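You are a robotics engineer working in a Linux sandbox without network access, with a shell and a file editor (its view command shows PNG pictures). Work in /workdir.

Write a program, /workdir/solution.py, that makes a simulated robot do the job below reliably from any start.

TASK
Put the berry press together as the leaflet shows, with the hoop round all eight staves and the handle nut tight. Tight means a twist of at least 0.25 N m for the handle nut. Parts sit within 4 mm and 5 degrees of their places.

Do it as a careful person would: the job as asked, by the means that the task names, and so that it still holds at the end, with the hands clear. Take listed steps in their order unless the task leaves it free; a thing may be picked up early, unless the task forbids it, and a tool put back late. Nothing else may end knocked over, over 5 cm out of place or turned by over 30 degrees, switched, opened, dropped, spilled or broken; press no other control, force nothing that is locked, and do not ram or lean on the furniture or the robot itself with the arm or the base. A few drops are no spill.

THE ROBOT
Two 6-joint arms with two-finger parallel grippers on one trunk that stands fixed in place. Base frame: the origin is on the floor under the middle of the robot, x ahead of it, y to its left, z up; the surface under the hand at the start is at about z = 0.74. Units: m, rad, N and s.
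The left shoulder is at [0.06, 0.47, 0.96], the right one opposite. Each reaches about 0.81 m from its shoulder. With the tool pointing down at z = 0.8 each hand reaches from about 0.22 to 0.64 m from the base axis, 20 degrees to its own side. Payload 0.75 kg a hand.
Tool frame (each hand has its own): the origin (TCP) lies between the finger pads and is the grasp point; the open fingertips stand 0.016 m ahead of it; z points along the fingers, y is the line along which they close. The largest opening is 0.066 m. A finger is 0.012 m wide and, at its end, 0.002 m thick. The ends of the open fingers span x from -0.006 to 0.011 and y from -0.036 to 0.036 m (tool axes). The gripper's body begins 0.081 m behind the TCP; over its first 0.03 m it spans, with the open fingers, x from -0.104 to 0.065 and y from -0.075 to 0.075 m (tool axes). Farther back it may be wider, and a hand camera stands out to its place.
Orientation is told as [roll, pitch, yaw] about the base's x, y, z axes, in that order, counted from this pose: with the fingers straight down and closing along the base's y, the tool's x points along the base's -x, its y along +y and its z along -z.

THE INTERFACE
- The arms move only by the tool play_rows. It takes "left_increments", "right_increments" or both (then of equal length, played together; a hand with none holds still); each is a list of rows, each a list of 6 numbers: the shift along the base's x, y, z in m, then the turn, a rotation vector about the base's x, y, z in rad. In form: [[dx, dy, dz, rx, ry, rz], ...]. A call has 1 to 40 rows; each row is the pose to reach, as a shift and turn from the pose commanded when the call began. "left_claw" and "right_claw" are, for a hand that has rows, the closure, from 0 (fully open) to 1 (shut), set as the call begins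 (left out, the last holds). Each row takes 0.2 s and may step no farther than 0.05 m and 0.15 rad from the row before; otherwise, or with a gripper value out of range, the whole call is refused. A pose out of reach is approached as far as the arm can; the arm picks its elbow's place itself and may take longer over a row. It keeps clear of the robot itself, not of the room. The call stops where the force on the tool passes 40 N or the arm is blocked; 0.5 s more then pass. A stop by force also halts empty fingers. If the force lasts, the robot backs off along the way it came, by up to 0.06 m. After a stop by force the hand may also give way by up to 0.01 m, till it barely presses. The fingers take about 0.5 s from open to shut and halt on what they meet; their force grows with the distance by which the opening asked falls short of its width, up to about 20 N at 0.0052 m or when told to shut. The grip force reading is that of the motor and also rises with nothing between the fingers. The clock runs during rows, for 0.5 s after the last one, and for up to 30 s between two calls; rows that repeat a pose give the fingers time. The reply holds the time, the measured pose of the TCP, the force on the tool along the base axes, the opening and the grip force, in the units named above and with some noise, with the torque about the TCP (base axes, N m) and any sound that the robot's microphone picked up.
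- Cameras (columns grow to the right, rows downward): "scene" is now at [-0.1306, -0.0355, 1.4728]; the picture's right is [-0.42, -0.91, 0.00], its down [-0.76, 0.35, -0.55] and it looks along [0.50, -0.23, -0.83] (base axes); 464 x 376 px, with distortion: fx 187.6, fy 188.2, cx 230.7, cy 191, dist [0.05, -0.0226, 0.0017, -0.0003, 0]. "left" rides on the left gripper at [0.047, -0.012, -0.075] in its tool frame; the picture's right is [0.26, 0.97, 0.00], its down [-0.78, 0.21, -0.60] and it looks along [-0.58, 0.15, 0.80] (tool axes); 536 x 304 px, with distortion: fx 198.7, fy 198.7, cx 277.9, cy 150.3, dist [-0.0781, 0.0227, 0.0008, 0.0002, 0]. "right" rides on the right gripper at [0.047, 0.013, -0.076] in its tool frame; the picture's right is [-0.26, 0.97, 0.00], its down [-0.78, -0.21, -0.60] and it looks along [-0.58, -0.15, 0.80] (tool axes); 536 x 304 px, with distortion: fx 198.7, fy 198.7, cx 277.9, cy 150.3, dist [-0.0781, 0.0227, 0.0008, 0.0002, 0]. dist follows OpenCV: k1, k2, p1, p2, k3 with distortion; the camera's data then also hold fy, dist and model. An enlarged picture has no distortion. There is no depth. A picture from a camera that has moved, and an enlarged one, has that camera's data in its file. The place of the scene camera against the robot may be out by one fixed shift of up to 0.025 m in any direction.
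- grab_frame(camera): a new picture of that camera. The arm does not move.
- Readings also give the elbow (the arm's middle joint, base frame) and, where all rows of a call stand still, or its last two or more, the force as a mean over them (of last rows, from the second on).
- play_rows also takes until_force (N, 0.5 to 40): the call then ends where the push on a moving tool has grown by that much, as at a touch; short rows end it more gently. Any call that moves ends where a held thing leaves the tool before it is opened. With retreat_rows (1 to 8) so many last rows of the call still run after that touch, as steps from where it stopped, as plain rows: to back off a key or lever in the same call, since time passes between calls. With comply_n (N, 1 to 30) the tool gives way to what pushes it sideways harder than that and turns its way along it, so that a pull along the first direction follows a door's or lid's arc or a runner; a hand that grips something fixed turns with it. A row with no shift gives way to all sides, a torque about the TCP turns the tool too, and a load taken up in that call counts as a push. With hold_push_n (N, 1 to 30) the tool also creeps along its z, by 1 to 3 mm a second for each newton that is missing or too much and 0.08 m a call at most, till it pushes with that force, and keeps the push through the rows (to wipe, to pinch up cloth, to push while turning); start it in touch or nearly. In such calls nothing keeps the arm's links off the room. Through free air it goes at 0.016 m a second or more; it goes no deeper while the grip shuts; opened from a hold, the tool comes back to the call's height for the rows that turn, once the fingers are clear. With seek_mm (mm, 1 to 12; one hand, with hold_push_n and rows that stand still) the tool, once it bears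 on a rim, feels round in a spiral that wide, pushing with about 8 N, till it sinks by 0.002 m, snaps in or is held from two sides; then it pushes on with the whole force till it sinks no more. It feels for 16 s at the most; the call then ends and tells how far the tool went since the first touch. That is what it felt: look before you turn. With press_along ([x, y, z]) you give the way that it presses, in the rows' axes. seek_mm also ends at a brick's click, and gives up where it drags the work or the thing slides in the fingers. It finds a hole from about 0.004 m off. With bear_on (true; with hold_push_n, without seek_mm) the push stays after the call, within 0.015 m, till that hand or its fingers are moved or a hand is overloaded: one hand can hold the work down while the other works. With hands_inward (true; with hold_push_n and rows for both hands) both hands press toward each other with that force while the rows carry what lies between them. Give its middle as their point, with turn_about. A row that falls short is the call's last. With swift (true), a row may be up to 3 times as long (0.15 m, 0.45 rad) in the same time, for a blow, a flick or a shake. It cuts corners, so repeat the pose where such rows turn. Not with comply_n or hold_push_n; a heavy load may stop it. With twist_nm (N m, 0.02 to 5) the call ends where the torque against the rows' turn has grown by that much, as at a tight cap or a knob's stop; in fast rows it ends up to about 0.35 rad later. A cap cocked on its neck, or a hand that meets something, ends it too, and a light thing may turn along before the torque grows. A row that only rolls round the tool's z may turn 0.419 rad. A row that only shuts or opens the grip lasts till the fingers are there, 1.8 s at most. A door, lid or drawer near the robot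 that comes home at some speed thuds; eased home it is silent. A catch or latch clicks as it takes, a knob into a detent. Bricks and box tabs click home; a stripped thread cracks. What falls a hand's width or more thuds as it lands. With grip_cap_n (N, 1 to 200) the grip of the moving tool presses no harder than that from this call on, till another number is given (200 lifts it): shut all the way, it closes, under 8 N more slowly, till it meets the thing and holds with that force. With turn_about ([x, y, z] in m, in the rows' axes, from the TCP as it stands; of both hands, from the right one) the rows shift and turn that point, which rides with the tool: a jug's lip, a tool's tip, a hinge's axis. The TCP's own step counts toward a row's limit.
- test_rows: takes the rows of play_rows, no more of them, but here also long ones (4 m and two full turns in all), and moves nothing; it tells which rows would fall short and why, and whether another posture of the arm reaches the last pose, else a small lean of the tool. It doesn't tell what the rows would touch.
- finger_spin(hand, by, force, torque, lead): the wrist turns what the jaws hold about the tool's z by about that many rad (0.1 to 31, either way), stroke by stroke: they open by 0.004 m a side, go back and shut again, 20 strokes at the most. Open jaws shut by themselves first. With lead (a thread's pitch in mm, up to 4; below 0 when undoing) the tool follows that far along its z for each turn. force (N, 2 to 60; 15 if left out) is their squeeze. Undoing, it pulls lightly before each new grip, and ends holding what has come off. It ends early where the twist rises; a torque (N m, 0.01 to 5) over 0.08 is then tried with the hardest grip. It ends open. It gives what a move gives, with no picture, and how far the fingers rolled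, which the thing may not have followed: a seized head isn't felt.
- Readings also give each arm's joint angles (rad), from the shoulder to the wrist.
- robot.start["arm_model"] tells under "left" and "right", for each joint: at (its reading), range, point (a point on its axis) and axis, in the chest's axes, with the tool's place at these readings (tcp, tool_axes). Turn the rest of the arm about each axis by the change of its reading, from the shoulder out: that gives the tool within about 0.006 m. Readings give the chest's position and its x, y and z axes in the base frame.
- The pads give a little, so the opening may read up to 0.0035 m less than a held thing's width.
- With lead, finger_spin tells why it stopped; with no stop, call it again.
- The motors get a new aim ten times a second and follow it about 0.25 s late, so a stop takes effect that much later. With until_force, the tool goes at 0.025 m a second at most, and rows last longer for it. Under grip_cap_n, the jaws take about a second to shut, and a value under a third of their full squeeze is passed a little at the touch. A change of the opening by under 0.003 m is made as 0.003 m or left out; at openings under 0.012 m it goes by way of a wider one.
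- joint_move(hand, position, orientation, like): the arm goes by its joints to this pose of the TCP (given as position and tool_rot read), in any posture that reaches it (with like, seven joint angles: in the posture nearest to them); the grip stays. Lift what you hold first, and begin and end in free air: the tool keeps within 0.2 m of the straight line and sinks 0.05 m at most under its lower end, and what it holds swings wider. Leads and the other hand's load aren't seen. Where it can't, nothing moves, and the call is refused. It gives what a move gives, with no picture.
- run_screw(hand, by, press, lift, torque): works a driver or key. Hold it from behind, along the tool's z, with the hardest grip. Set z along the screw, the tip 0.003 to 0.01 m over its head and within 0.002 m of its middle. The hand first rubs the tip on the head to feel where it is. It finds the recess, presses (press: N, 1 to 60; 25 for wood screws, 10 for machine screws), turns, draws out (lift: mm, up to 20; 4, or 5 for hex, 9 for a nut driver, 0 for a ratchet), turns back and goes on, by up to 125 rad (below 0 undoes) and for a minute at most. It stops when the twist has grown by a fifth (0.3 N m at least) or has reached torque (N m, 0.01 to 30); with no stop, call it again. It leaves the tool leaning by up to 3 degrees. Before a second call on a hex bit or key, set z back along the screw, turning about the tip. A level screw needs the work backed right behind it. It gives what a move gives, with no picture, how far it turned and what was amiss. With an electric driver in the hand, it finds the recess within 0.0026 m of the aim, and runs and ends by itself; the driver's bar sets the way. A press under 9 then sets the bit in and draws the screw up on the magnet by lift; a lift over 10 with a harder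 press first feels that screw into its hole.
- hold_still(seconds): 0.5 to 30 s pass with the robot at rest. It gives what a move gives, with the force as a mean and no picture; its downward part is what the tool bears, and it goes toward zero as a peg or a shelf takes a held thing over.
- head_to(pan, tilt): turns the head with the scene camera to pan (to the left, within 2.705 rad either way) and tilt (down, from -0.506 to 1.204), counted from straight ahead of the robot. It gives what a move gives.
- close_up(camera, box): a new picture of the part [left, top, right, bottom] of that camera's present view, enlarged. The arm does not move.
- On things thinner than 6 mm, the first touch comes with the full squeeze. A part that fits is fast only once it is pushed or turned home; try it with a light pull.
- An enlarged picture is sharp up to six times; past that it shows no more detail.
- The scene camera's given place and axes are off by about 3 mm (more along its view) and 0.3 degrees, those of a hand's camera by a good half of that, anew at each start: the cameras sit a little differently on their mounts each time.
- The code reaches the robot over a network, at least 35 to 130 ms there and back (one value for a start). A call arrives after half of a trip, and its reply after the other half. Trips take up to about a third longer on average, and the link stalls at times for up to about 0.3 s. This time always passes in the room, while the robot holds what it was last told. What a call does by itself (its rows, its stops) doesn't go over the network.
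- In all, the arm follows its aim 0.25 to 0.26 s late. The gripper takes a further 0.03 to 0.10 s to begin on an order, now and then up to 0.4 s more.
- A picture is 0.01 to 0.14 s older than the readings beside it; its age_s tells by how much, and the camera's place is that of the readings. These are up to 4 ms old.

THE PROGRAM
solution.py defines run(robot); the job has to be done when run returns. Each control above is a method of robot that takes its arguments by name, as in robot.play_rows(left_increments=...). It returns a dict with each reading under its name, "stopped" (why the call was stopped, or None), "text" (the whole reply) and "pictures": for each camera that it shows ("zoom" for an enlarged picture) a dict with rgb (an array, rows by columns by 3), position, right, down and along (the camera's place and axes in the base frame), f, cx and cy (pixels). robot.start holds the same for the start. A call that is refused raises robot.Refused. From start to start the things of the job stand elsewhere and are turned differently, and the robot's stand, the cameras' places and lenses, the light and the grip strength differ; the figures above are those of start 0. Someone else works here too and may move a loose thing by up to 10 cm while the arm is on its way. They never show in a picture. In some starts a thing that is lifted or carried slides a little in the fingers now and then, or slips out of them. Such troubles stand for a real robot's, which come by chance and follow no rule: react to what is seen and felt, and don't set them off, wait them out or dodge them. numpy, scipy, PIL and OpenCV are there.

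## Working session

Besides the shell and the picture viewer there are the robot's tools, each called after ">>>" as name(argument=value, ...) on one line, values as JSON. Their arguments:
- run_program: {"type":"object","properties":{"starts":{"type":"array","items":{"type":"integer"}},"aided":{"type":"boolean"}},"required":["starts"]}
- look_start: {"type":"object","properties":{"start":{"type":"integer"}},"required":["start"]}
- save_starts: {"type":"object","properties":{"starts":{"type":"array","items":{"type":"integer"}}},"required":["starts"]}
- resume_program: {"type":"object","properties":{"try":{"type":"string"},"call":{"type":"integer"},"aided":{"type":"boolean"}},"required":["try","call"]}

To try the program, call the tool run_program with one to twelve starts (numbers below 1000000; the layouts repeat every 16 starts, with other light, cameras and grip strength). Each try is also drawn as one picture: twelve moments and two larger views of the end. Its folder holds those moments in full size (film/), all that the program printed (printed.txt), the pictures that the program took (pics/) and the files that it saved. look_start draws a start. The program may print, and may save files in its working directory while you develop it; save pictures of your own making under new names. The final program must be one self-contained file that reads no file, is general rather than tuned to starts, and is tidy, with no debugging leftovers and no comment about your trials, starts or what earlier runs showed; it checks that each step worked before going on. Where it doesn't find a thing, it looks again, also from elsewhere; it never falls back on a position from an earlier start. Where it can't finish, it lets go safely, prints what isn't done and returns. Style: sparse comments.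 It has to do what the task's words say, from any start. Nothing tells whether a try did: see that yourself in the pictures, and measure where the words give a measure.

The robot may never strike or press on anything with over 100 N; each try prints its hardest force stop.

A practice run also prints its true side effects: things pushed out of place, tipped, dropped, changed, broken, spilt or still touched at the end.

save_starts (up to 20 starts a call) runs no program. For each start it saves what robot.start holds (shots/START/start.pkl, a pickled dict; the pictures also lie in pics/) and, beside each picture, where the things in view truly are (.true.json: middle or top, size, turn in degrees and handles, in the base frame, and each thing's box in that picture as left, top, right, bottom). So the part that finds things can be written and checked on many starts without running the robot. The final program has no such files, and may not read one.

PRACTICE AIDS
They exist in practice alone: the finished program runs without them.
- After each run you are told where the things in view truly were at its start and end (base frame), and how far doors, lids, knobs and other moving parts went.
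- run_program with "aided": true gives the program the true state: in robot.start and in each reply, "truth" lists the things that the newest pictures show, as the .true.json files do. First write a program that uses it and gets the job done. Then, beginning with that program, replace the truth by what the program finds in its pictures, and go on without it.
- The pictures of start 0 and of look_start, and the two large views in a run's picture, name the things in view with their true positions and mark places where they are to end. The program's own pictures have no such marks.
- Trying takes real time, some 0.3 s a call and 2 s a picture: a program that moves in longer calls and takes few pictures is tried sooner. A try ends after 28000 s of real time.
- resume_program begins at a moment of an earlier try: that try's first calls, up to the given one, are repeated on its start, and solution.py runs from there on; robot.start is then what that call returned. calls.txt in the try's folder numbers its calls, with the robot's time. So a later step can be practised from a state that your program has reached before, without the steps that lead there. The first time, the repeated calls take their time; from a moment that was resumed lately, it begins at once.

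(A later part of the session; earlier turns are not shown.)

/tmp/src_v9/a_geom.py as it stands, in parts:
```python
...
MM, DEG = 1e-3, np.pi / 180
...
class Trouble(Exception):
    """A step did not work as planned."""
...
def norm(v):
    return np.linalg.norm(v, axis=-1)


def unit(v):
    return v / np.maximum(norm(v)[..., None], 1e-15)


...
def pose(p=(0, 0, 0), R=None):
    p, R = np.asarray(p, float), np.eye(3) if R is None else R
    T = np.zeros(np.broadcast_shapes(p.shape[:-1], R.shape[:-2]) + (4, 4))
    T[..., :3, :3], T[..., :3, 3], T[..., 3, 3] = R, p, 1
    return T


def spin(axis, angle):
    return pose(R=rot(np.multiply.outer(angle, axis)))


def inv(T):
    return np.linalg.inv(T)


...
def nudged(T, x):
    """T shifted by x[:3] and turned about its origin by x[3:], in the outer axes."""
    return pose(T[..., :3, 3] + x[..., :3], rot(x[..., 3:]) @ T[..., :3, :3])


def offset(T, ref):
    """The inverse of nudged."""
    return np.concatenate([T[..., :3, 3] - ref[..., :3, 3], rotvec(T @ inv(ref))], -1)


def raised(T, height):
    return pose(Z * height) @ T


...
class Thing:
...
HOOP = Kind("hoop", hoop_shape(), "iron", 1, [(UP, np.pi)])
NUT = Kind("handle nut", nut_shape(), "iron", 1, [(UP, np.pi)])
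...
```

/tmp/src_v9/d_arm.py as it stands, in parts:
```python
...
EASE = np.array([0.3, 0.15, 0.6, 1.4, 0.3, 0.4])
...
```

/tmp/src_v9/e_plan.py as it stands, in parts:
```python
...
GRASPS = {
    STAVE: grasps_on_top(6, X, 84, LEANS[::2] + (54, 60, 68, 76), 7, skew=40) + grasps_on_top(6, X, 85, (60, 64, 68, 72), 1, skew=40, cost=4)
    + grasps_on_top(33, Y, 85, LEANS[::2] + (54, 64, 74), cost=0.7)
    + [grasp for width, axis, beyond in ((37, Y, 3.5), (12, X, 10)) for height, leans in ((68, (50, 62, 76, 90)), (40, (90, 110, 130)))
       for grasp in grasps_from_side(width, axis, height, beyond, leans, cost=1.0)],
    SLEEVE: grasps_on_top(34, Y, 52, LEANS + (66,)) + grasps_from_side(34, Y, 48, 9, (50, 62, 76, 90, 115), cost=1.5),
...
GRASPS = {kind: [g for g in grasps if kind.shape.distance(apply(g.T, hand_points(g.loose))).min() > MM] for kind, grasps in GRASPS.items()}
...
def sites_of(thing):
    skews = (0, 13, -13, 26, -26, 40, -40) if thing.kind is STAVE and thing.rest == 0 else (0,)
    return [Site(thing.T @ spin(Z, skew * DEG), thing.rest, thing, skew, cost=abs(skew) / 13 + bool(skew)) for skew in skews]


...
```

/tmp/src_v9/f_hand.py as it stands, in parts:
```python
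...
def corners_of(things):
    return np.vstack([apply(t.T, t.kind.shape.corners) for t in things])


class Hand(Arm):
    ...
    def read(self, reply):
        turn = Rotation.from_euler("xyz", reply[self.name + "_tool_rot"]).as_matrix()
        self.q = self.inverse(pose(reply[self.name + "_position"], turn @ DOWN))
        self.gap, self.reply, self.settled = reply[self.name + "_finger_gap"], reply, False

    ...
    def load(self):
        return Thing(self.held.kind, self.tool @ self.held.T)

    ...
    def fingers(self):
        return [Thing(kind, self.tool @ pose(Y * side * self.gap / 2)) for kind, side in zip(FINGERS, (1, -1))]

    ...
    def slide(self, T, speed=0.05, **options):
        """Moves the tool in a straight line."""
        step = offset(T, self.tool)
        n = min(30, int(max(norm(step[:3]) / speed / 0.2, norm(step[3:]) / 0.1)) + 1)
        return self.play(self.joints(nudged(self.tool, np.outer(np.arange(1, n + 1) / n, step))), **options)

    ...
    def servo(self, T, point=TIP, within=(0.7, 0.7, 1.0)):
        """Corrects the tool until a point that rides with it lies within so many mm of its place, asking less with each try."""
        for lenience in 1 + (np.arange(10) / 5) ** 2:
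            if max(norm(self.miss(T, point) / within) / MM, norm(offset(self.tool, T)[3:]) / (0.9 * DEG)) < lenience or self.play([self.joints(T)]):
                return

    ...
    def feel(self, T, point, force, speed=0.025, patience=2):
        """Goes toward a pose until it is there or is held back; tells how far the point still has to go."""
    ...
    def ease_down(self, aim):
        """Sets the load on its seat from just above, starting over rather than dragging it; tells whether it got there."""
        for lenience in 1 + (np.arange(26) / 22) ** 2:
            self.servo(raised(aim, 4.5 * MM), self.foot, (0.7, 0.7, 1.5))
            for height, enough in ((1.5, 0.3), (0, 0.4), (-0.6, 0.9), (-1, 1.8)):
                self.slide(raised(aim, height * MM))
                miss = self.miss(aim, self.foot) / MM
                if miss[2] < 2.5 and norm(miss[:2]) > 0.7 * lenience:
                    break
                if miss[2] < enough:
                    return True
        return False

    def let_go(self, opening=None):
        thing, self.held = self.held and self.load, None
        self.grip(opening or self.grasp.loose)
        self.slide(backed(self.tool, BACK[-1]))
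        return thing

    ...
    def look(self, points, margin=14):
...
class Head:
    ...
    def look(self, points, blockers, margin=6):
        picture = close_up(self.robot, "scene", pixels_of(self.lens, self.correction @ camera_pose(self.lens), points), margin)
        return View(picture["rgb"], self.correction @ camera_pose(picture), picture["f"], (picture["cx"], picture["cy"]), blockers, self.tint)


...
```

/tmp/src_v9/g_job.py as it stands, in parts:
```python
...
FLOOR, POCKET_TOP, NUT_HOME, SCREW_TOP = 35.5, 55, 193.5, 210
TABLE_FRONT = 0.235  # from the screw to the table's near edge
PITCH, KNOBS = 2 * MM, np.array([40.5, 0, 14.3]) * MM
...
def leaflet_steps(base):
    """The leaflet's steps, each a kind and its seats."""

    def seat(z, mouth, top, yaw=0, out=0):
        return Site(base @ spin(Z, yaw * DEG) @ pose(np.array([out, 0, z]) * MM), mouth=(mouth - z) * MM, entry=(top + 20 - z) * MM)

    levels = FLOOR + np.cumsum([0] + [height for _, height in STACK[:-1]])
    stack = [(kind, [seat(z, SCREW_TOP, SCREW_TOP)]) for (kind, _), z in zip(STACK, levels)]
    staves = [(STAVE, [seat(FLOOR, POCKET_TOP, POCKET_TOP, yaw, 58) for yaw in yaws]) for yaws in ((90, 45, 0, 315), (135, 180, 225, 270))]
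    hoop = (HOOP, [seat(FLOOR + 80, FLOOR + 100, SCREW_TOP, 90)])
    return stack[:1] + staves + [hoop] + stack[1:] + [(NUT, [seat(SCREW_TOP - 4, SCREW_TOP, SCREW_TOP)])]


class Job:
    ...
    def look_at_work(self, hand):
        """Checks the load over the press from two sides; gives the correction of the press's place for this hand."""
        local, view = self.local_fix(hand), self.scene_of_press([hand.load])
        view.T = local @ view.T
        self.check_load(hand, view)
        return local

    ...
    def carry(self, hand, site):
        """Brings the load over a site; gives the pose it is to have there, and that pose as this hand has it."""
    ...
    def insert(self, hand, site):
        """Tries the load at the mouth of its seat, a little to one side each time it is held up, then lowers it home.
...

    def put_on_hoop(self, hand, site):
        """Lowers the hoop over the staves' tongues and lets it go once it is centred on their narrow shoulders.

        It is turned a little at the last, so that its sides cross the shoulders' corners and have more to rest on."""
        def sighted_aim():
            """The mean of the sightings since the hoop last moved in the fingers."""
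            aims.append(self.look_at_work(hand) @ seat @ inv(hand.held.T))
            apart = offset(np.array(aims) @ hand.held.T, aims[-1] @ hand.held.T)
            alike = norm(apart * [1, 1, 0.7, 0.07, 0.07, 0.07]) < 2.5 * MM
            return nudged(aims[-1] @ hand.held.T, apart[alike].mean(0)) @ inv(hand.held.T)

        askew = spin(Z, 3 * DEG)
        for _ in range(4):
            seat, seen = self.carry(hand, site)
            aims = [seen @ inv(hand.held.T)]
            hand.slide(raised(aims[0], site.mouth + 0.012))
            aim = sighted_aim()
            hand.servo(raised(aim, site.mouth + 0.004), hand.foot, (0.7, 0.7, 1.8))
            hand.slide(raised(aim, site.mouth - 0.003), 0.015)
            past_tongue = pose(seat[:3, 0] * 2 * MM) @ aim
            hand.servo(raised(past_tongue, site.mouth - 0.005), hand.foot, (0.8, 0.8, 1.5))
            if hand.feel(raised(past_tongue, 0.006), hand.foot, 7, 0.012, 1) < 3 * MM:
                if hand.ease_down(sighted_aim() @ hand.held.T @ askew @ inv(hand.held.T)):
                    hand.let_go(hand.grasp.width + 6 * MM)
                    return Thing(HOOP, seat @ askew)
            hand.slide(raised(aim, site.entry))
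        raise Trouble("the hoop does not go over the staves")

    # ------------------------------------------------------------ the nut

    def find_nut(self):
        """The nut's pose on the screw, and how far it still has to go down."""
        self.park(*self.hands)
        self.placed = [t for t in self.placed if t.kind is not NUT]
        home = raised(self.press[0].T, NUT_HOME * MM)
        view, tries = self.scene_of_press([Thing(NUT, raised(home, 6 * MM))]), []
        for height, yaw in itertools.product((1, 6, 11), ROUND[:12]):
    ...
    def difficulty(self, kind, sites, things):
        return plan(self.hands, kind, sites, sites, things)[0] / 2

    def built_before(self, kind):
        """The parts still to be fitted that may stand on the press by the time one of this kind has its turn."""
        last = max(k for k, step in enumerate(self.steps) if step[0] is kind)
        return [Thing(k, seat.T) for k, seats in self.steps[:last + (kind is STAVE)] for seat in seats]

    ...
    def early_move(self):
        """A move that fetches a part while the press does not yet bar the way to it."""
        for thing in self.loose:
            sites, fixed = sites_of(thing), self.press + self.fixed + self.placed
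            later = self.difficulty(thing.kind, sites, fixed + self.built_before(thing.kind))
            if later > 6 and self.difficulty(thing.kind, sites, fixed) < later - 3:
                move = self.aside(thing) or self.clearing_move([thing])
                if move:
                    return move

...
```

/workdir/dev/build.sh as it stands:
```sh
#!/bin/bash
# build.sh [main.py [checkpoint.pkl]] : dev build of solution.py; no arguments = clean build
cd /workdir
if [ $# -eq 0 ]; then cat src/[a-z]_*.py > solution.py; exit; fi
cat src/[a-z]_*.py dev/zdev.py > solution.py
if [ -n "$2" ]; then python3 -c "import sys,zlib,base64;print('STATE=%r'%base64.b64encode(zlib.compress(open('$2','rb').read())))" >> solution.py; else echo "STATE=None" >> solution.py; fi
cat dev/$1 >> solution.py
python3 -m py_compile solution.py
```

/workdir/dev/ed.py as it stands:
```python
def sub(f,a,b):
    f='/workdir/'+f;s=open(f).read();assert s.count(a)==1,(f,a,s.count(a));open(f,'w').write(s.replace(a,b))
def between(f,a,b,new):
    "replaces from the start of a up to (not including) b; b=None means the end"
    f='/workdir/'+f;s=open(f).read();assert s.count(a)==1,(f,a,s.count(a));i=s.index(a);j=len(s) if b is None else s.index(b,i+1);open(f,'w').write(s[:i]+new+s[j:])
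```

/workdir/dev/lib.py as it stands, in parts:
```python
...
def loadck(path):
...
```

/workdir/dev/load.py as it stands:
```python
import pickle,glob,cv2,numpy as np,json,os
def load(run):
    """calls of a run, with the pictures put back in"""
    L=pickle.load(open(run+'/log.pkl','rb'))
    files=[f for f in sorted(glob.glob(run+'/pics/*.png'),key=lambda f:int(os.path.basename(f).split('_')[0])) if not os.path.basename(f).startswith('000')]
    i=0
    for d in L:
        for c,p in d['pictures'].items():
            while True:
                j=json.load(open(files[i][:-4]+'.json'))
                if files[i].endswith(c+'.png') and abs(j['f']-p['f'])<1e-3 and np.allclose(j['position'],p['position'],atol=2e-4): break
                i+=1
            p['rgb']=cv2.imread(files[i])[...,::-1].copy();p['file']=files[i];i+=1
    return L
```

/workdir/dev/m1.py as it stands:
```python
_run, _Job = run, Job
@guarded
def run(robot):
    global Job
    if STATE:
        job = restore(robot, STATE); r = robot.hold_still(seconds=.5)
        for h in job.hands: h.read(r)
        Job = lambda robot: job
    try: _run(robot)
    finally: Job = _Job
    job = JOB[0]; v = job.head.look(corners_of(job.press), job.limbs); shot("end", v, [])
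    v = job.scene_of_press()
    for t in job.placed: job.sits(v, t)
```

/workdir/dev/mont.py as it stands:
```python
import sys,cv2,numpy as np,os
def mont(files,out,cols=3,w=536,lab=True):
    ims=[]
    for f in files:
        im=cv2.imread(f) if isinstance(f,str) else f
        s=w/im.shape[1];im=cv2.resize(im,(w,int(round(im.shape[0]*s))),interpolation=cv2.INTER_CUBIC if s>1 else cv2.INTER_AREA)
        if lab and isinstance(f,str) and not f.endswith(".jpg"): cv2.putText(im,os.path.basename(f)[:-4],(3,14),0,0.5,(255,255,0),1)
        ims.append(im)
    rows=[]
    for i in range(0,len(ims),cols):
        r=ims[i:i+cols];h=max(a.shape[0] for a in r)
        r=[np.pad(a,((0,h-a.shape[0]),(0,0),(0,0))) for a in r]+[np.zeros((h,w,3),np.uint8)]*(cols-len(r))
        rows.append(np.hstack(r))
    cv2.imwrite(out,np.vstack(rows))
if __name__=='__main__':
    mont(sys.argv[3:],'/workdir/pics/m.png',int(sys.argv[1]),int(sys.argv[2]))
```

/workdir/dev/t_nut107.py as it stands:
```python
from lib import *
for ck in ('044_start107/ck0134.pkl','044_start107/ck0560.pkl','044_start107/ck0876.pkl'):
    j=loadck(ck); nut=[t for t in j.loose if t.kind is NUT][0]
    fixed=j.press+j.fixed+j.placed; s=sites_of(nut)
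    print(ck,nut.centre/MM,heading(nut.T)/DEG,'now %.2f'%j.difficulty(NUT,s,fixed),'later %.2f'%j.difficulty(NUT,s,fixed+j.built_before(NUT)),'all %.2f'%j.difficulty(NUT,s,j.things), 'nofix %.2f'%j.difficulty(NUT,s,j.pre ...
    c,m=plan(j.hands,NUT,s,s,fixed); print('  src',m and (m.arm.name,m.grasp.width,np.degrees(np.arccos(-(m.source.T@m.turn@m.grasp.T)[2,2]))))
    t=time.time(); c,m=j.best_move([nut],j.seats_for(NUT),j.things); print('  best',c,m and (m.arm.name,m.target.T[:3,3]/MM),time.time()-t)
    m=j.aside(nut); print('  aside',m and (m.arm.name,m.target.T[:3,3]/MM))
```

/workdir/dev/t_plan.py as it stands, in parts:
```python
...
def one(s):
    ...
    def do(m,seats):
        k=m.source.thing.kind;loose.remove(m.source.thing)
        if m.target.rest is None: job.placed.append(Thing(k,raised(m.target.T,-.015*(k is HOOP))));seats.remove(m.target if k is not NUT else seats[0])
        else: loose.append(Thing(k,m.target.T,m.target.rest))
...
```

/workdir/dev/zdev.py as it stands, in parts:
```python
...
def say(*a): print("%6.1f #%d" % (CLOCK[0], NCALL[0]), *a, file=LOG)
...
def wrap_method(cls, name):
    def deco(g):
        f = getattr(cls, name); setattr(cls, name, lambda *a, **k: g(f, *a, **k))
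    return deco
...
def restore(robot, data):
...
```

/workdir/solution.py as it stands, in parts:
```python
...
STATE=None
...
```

```bash
cd /workdir; export OMP_NUM_THREADS=1 OPENBLAS_NUM_THREADS=1; cat > /tmp/e1.py <<'EOF'
import sys; sys.path.insert(0,'dev')
from ed import *
sub('src/f_hand.py','''        for lenience in 1 + (np.arange(26) / 22) ** 2:
            self.servo(raised(aim, 4.5 * MM), self.foot, (0.7, 0.7, 1.5))
            for height, enough in ((1.5, 0.3), (0, 0.4), (-0.6, 0.9), (-1, 1.8)):
                self.slide(raised(aim, height * MM))
                miss = self.miss(aim, self.foot) / MM
                if miss[2] < 2.5 and norm(miss[:2]) > 0.7 * lenience:
''','''        for lenience in 1 + (np.arange(11) / 14) ** 2:
            self.servo(raised(aim, 4.5 * MM), self.foot, (0.7, 0.7, 1.5))
            for height, enough in ((1.5, 0.3), (0, 0.5), (-0.6, 1.3), (-1, 3.5)):
                self.slide(raised(aim, height * MM))
                miss = self.miss(aim, self.foot) / MM
                if miss[2] < max(2.5, enough) and norm(miss[:2]) > 0.7 * lenience:
''')
sub('src/g_job.py','''    hoop = (HOOP, [seat(FLOOR + 80, FLOOR + 100, SCREW_TOP, 90)])''','''    hoop = (HOOP, [seat(FLOOR + 80, FLOOR + 100, SCREW_TOP, 90 + ASKEW)])''')
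sub('src/g_job.py','''TABLE_FRONT = 0.235''','''ASKEW = 3  # degrees: the hoop's sides then cross the corners of the staves' shoulders and have more to rest on
TABLE_FRONT = 0.235''')
between('src/g_job.py','''    def put_on_hoop(self, hand, site):''','''    # ------------------------------------------------------------ the nut''','''    def put_on_hoop(self, hand, site):
        """Lowers the hoop squarely over the staves' tongues; lets it go once it is seen to lie centred on their narrow shoulders."""
        def sighted_seat():
            """The mean of the sightings since the hoop last moved in the fingers."""
            aims.append(self.look_at_work(hand) @ seat @ inv(hand.held.T))
            apart = offset(np.array(aims) @ hand.held.T, aims[-1] @ hand.held.T)
            alike = norm(apart * [1, 1, 0.7, 0.07, 0.07, 0.07]) < 2.5 * MM
            return nudged(aims[-1] @ hand.held.T, apart[alike].mean(0))

        square = spin(Z, -ASKEW * DEG)
        for _ in range(4):
            seat, seen = self.carry(hand, site)
            aims = [seen @ inv(hand.held.T)]
            hand.slide(raised(seen @ square @ inv(hand.held.T), site.mouth + 0.012))
            aim = sighted_seat() @ square @ inv(hand.held.T)
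            hand.servo(raised(aim, site.mouth + 0.004), hand.foot, (0.7, 0.7, 1.8))
            hand.slide(raised(aim, site.mouth - 0.003), 0.015)
            past_tongue = pose(seat[:3, 0] * 2 * MM) @ aim
            hand.servo(raised(past_tongue, site.mouth - 0.005), hand.foot, (0.8, 0.8, 1.5))
            if hand.feel(raised(past_tongue, 0.006), hand.foot, 7, 0.012, 1) < 3 * MM:
                seen = sighted_seat()
                for lenience in 1 + (np.arange(6) / 6) ** 2:
                    down = hand.ease_down(seen @ inv(hand.held.T))
                    miss = offset(hand.load.T, seen := sighted_seat()) if False else None
            hand.slide(raised(aim, site.entry))
        raise Trouble("the hoop does not go over the staves")

''')
sub('src/g_job.py','''                    down = hand.ease_down(seen @ inv(hand.held.T))
                    miss = offset(hand.load.T, seen := sighted_seat()) if False else None
''','''                    down, seen = hand.ease_down(seen @ inv(hand.held.T)), sighted_seat()
                    miss = offset(hand.load.T, seen)
                    if down and max(norm(miss[:2]) / (1.1 * MM), abs(miss[2] - MM) / (2.2 * MM), norm(miss[3:]) / (1.8 * DEG)) < lenience:
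                        hand.let_go(hand.grasp.width + 6 * MM)
                        return Thing(HOOP, seat)
''')
sub('src/g_job.py','''        """A move that fetches a part while the press does not yet bar the way to it."""
        for thing in self.loose:
            sites, fixed = sites_of(thing), self.press + self.fixed + self.placed
            later = self.difficulty(thing.kind, sites, fixed + self.built_before(thing.kind))
''','''        """A move that fetches a part while the press does not yet bar the way to it, or come close to that."""
        for thing in self.loose:
            sites, fixed = sites_of(thing), self.press + self.fixed + self.placed
            closer = pose(unit((thing.centre - self.press[0].centre) * [1, 1, 0]) * 5 * MM)
            later = self.difficulty(thing.kind, sites, fixed + [Thing(t.kind, closer @ t.T) for t in self.built_before(thing.kind)])
''')
EOF
cat dev/ed.py; python3 /tmp/e1.py; grep -n "def offset" -A8 src/a_geom.py; grep -n "def nudged" -A8 src/a_geom.py; cat dev/lib.py | head -30; sed -n '/def put_on_hoop/,/the nut/p' src/g_job.py
```

```text
def sub(f,a,b):
    f='/workdir/'+f;s=open(f).read();assert s.count(a)==1,(f,a,s.count(a));open(f,'w').write(s.replace(a,b))
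def between(f,a,b,new):
    "replaces from the start of a up to (not including) b; b=None means the end"
    f='/workdir/'+f;s=open(f).read();assert s.count(a)==1,(f,a,s.count(a));i=s.index(a);j=len(s) if b is None else s.index(b,i+1);open(f,'w').write(s[:i]+new+s[j:])
75:def offset(T, ref):
76-    """The inverse of nudged."""
77-    return np.concatenate([T[..., :3, 3] - ref[..., :3, 3], rotvec(T @ inv(ref))], -1)
78-
79-
80-def raised(T, height):
81-    return pose(Z * height) @ T
82-
83-
70:def nudged(T, x):
71-    """T shifted by x[:3] and turned about its origin by x[3:], in the outer axes."""
72-    return pose(T[..., :3, 3] + x[..., :3], rot(x[..., 3:]) @ T[..., :3, :3])
73-
74-
75-def offset(T, ref):
76-    """The inverse of nudged."""
77-    return np.concatenate([T[..., :3, 3] - ref[..., :3, 3], rotvec(T @ inv(ref))], -1)
78-
import sys,glob,pickle,time;sys.path[:0]=['/workdir/dev']
for _f in sorted(glob.glob('/workdir/src/[a-y]_*.py')): exec(compile(open(_f).read(),_f,'exec'),globals())
from load import load
from mont import mont
np.set_printoptions(precision=2,suppress=True,linewidth=200)
KN={'basket stave':STAVE,'screw sleeve':SLEEVE,'oak pressing disc':DISC,'spacer block':SPACER,'thrust head':HEAD,'brass ring':RING,'iron hoop':HOOP,'handle nut':NUT}
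def runs(): return [glob.glob('/workdir/runs/00[56]_start%d'%s)[0] for s in range(16)]
def campose(p): return pose(p['position'],np.array([p['right'],p['down'],p['along']]).T)
def mkview(p,T=None,**k): return View(p['rgb'],campose(p) if T is None else T,p['f'],(p['cx'],p['cy']),**k)
def draw(view,things,k=2,crop=None,others=(),text=None):
    im=cv2.resize((np.clip((view.rgb-6)*130/np.exp(view.tint[0])*.9,0,255)).astype(np.uint8)[...,::-1],None,fx=k,fy=k,interpolation=cv2.INTER_CUBIC);A=[]
    for t in things:
        P,o,ol,_=t.kind.shape.edges(apply(inv(t.T),view.eye)[0]);P=apply(t.T,P);v=view.unhidden(P,[x for x in things if x is not t]+list(others)+view.blockers)
        U=(view.project(P[v])+.5)*k-.5;A.append(U)
        for u,l in zip(U,ol[v]): cv2.circle(im,tuple(int(a) for a in np.round(u*16)),14,(0,255,0) if l else (255,120,0),-1,shift=4)
        if text and len(U): cv2.putText(im,text(t),tuple(int(a) for a in U.mean(0)),0,.5,(255,255,255),1)
    if crop:
        U=np.vstack(A)
        if len(U):
            c=((U.min(0)+U.max(0))/2).astype(int);h=int(np.ptp(U,axis=0).max()/2+crop);im=np.pad(im,((h,h),(h,h),(0,0)));im=im[c[1]:c[1]+2*h,c[0]:c[0]+2*h]
    return im
def sceneview(s):
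    L=load(runs()[s]);P=[d['pictures']['zoom'] for d in L[4:17]];rgb,f,c=mosaic(P);v=View(rgb,campose(P[0]),f,c);B=find_base(v)
    B0=pose([B[0,3],B[1,3],TABLE],rot(Z*heading(B)));v.T=B0@inv(B)@v.T;return v,B0,L
def top(v,c,half,z,res=.4):
    g=np.stack(np.meshgrid(np.arange(-half,half,res),np.arange(-half,half,res)),-1)*MM;P=np.dstack([c[0]-g[...,1],c[1]-g[...,0],np.full(g.shape[:2],z)])
    return np.clip(cv2.remap(v.rgb,v.project(P).astype(np.float32),None,cv2.INTER_CUBIC)*150/np.exp(v.tint[0]),0,255).astype(np.uint8)[...,::-1].copy()
import json
KK={k.name:k for k in PARTS+(RACK,PEG,BASE,SCREW)}
def runviews(run):
    def put_on_hoop(self, hand, site):
        """Lowers the hoop squarely over the staves' tongues; lets it go once it is seen to lie centred on their narrow shoulders."""
        def sighted_seat():
            """The mean of the sightings since the hoop last moved in the fingers."""
            aims.append(self.look_at_work(hand) @ seat @ inv(hand.held.T))
            apart = offset(np.array(aims) @ hand.held.T, aims[-1] @ hand.held.T)
            alike = norm(apart * [1, 1, 0.7, 0.07, 0.07, 0.07]) < 2.5 * MM
            return nudged(aims[-1] @ hand.held.T, apart[alike].mean(0))

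        square = spin(Z, -ASKEW * DEG)
        for _ in range(4):
            seat, seen = self.carry(hand, site)
            aims = [seen @ inv(hand.held.T)]
            hand.slide(raised(seen @ square @ inv(hand.held.T), site.mouth + 0.012))
            aim = sighted_seat() @ square @ inv(hand.held.T)
            hand.servo(raised(aim, site.mouth + 0.004), hand.foot, (0.7, 0.7, 1.8))
            hand.slide(raised(aim, site.mouth - 0.003), 0.015)
            past_tongue = pose(seat[:3, 0] * 2 * MM) @ aim
            hand.servo(raised(past_tongue, site.mouth - 0.005), hand.foot, (0.8, 0.8, 1.5))
            if hand.feel(raised(past_tongue, 0.006), hand.foot, 7, 0.012, 1) < 3 * MM:
                seen = sighted_seat()
                for lenience in 1 + (np.arange(6) / 6) ** 2:
                    down, seen = hand.ease_down(seen @ inv(hand.held.T)), sighted_seat()
                    miss = offset(hand.load.T, seen)
                    if down and max(norm(miss[:2]) / (1.1 * MM), abs(miss[2] - MM) / (2.2 * MM), norm(miss[3:]) / (1.8 * DEG)) < lenience:
                        hand.let_go(hand.grasp.width + 6 * MM)
                        return Thing(HOOP, seat)
            hand.slide(raised(aim, site.entry))
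        raise Trouble("the hoop does not go over the staves")

    # ------------------------------------------------------------ the nut
```

```bash
cd /workdir; export OMP_NUM_THREADS=1 OPENBLAS_NUM_THREADS=1; cat > /tmp/e2.py <<'EOF'
import sys; sys.path.insert(0,'dev')
from ed import *
sub('src/g_job.py','''            """The mean of the sightings since the hoop last moved in the fingers."""''','''            """A mean of the sightings since the hoop last moved in the fingers, in which the later ones count more."""''')
sub('src/g_job.py','''apart[alike].mean(0))''','''np.average(apart, 0, alike * 1.7 ** np.arange(len(aims))))''')
sub('src/g_job.py','''1 + (np.arange(6) / 6) ** 2''','''1 + (np.arange(6) / 7) ** 2''')
sub('dev/t_plan.py','''raised(m.target.T,-.015*(k is HOOP))''','''m.target.T''')
EOF
python3 /tmp/e2.py
cat > dev/m13.py <<'EOF'
HELD = np.array([[0.008841, 0.970599, 0.240541, 0.0008], [0.998985, 0.002052, -0.044997, -0.079193], [-0.044168, 0.240695, -0.969595, 0.029338], [0.0, 0.0, 0.0, 1.0]])
def hoop_truth(job):
    job.head.look(corners_of(job.press), job.limbs)
    h = [t for t in TRUTH[0] if "hoop" in t["name"]][0]
    return (np.array(h["centre"]) - [.495, -.150, .864]) / MM, h["yaw"], h["tilt"]
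@guarded
def run(robot):
    r = robot.hold_still(seconds=.5)
    job = restore(robot, STATE)
    for h in job.hands: h.read(r)
    hand = job.hands[1]; job.loose = [t for t in job.loose if t.kind is not HOOP]
    H0 = pose(HELD[:3, 3], Rotation.from_matrix(HELD[:3, :3]).as_matrix())
    hand.held, hand.grasp = Thing(HOOP, H0.copy()), GRASPS[HOOP][0]
    site = next(s for k, s in leaflet_steps(job.press[0].T) if k is HOOP)[0]
    hand.slide(raised(hand.tool, site.entry - 0.006))
    t = job.put_on_hoop(hand, site)
    print(hoop_truth(job))
EOF
cat >> dev/zdev.py <<'EOF'
@wrap_method(Hand, "ease_down")
def _(f, s, aim):
    r = f(s, aim); say("  EASE", r, s.miss(aim, s.foot) / MM); return r
EOF
dev/build.sh m13.py runs/039_start92/ck0552.pkl; cd dev; python3 t_nut107.py | cut -c1-150 | head -4;  (sed 's/Pool(2)/Pool(1)/' t_plan.py > t_plan1.py; LIM=16 timeout 560 python3 t_plan1.py 11 27 43 3 5 6 12 13 14 15 > /tmp/plan1.txt 2>&1 &)
```

```text
044_start107/ck0134.pkl [ 580.31 -133.97  752.  ] 28.950554419260172 now 7.39 later 7.75 all 7.39 nofix 7.39
  src ('right', 0.035, np.float64(40.00000000000001))
  best 10.828091082544823 ('right', array([473.69, -51.15, 946.  ])) 1.3844311237335205
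  aside ('right', array([ 300., -460.,  740.]))
```

>>> resume_program(try="039_start92", call=588, aided=true)

```text
start 92: the program ran to its end; ended at 784 s after 53 calls; force stops 0; side effects: none; picture: runs/045_start92/film.png
truly, at the start (base frame, m): screw sleeve middle [0.359, -0.213, 0.775], turned -94.0 degrees; oak pressing disc middle [0.359, -0.313, 0.754], turned 102.0 degrees; spacer block middle [0.398, 0.031, 0.749], turned 108.0 degrees; spacer block middle [0.354, 0.176, 0.749], turned 167.0 degrees; thrust head middle [0.385, -0.458, 0.748], turned -84.0 degrees; brass ring middle [0.377, -0.548, 0.744], turned -98.0 degrees; basket stave middle [0.59, -0.027, 0.79], turned -179.0 degrees; basket stave middle [0.689, 0.228, 0.79], turned 102.0 degrees; basket stave middle [0.308, -0.157, 0.79], turned 75.0 degrees; basket stave middle [0.31, 0.098, 0.79], turned -29.0 degrees; basket stave middle [0.398, -0.11, 0.79], turned -24.0 degrees; basket stave middle [0.462, -0.032, 0.79], turned 71.0 degrees; basket stave middle [0.437, 0.205, 0.79], turned 176.0 degrees; basket stave middle [0.659, -0.148, 0.79], turned -36.0 degrees; iron hoop middle [0.575, -0.397, 0.748], turned -124.0 degrees; handle nut middle [0.344, -0.071, 0.752], turned 76.0 degrees
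truly, at the end (base frame, m): screw sleeve middle [0.494, -0.151, 0.811], turned 161.0 degrees; oak pressing disc middle [0.359, -0.313, 0.754], turned 102.0 degrees; spacer block middle [0.398, 0.031, 0.749], turned 108.0 degrees; spacer block middle [0.354, 0.176, 0.749], turned 167.0 degrees; thrust head middle [0.385, -0.458, 0.748], turned -84.0 degrees; brass ring middle [0.377, -0.548, 0.744], turned -98.0 degrees; basket stave middle [0.454, -0.109, 0.826], turned 135.0 degrees; basket stave middle [0.495, -0.207, 0.826], turned -90.0 degrees; basket stave middle [0.553, -0.15, 0.826], turned -180.0 degrees; basket stave middle [0.437, -0.15, 0.826], turned 0.0 degrees; basket stave middle [0.536, -0.191, 0.826], turned -45.0 degrees; basket stave middle [0.495, -0.092, 0.826], turned 90.0 degrees; basket stave middle [0.535, -0.11, 0.826], turned -135.0 degrees; basket stave middle [0.454, -0.191, 0.826], turned 45.0 degrees; iron hoop middle [0.495, -0.15, 0.864], turned -87.0 degrees; handle nut middle [0.344, -0.071, 0.752], turned 76.0 degrees
(array([0., 0., 0.]), -87.0, 0)
```

```bash
cd /workdir; export OMP_NUM_THREADS=1 OPENBLAS_NUM_THREADS=1; grep -E "EASE|load sup|press" runs/045_start92/log.txt | tail -9 | cut -c1-130; cat > dev/t_nut107.py <<'EOF'
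from lib import *
j=loadck('044_start107/ck0134.pkl'); nut=[t for t in j.loose if t.kind is NUT][0]
j.steps[3]=leaflet_steps(j.press[0].T)[3]
fixed=j.press+j.fixed+j.placed
for t in j.loose:
    s=sites_of(t); out=[]
    for d in (0,5,10):
        closer = pose(unit((t.centre - j.press[0].centre) * [1, 1, 0]) * d * MM)
        out.append(j.difficulty(t.kind,s,fixed+[Thing(x.kind,closer@x.T) for x in j.built_before(t.kind)]))
    print(t.kind.name,t.centre/MM,'now %.2f'%j.difficulty(t.kind,s,fixed),np.array(out))
m=j.early_move(); print(m and (m.source.thing.kind.name,m.target.T[:3,3]))
EOF
cd dev; python3 t_nut107.py; cat /tmp/plan1.txt | cut -c1-140
```

```text
 749.4 #562   press(scene) sup 0.79 seen 984 [ 0.4 -0.2 -0.3] [ 0.1 -0.  -0.2]
 749.4 #563   load sup 0.80 seen 495 [-0.1  0.5 -0.5] [ 0.  -0.2  0. ] truth [-0.5  0.9 -0.6]
 760.8 #576   press sup 0.89 seen 504 [-0.6  1.1 -0.4] [-0.2  0.   0.3]
 760.8 #577   press(scene) sup 0.76 seen 918 [ 0.4 -0.4 -0.6] [ 0.  -0.  -0.1]
 760.8 #578   load sup 0.81 seen 447 [-0.2 -0.1  0.2] [-0.2  0.2 -0.1] truth [-1.3  1.2 -0.1]
 776.5 #597   EASE True [-0.2  0.   0.8]
 777.7 #599   press sup 0.80 seen 550 [-0.4  1.4 -0.2] [-0.1 -0.1  0.2]
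 777.7 #600   press(scene) sup 0.76 seen 949 [ 0.6 -0.3 -0.5] [ 0.1 -0.1 -0.2]
 777.7 #601   load sup 0.79 seen 315 [ 0.2 -0.2 -0.1] [0.1 0.3 0. ] truth [-1.4  1.2 -0. ]
pressing disc [ 359.77 -209.27  754.  ] now 0.00 [0. 0. 0.]
stave [500.45 457.71 746.  ] now 0.50 [0.5 0.5 0.5]
stave [374.22 193.56 790.  ] now 0.00 [0. 0. 0.]
stave [405.43 260.67 790.  ] now 0.00 [0. 0. 0.]
stave [298.22 -75.12 790.  ] now 0.00 [0. 0. 0.]
stave [477.07  89.36 790.  ] now 0.06 [0.06 0.06 0.06]
stave [318.54  -4.35 790.  ] now 0.06 [0.06 0.06 0.06]
spacer [338.99  60.4  749.  ] now 0.00 [0. 0. 0.]
spacer [663.72 306.63 749.  ] now 0.23 [0.23 0.23 0.23]
thrust head [ 335.86 -343.65  748.  ] now 0.02 [0.02 0.02 0.02]
brass ring [ 498.83 -507.68  744.  ] now 0.00 [0. 0. 0.]
hoop [ 547.91 -356.16  748.  ] now 0.00 [0. 0. 0.]
handle nut [ 580.31 -133.97  752.  ] now 7.39 [inf inf inf]
stave [410.28 415.56 790.  ] now 0.00 [0. 0. 0.]
stave [432.96 423.54 746.  ] now 0.43 [0.43 0.43 0.43]
('handle nut', array([ 0.3 , -0.46,  0.74]))
start 11 B [ 0.49 -0.05]
  early handle nut r w35 tilt 35 skew 0 from [ 0.6  -0.13] rest 0 to [ 0.32 -0.46] 0
  moves 19 time 16
start 27 B [ 0.49 -0.05]
  early handle nut r w35 tilt 35 skew 0 from [ 0.6  -0.13] rest 0 to [ 0.32 -0.46] 0
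  moves 19 time 15
start 43 B [ 0.49 -0.05]
  early handle nut r w35 tilt 35 skew 0 from [ 0.6  -0.13] rest 0 to [ 0.32 -0.46] 0
  moves 19 time 14
start 3 B [ 0.44 -0.35]
  moves 18 time 14
start 5 B [ 0.44 -0.25]
  moves 19 time 18
start 6 B [ 0.44 -0.15]
  moves 19 time 19
start 12 B [ 0.49 -0.15]
  moves 17 time 13
start 13 B [ 0.49 -0.3 ]
  moves 18 time 15
start 14 B [ 0.44 -0.15]
  moves 18 time 19
start 15 B [ 0.49 -0.3 ]
  early spacer r w54 tilt 14 skew 0 from [ 0.6  -0.19] rest 0 to [ 0.46 -0.58] 0
  stave 17.7 l w6 tilt 76 skew 40 from [0.72 0.07] rest 0 to [0.3 0. ] 0
  moves 20 time 21
```

```bash
cd /workdir; cp -r src /tmp/src_v10; dev/build.sh m1.py; pgrep -fa t_plan; df -h /workdir | tail -1
```

```text
/dev/vda        252G  6.3G   75G   8% /
```

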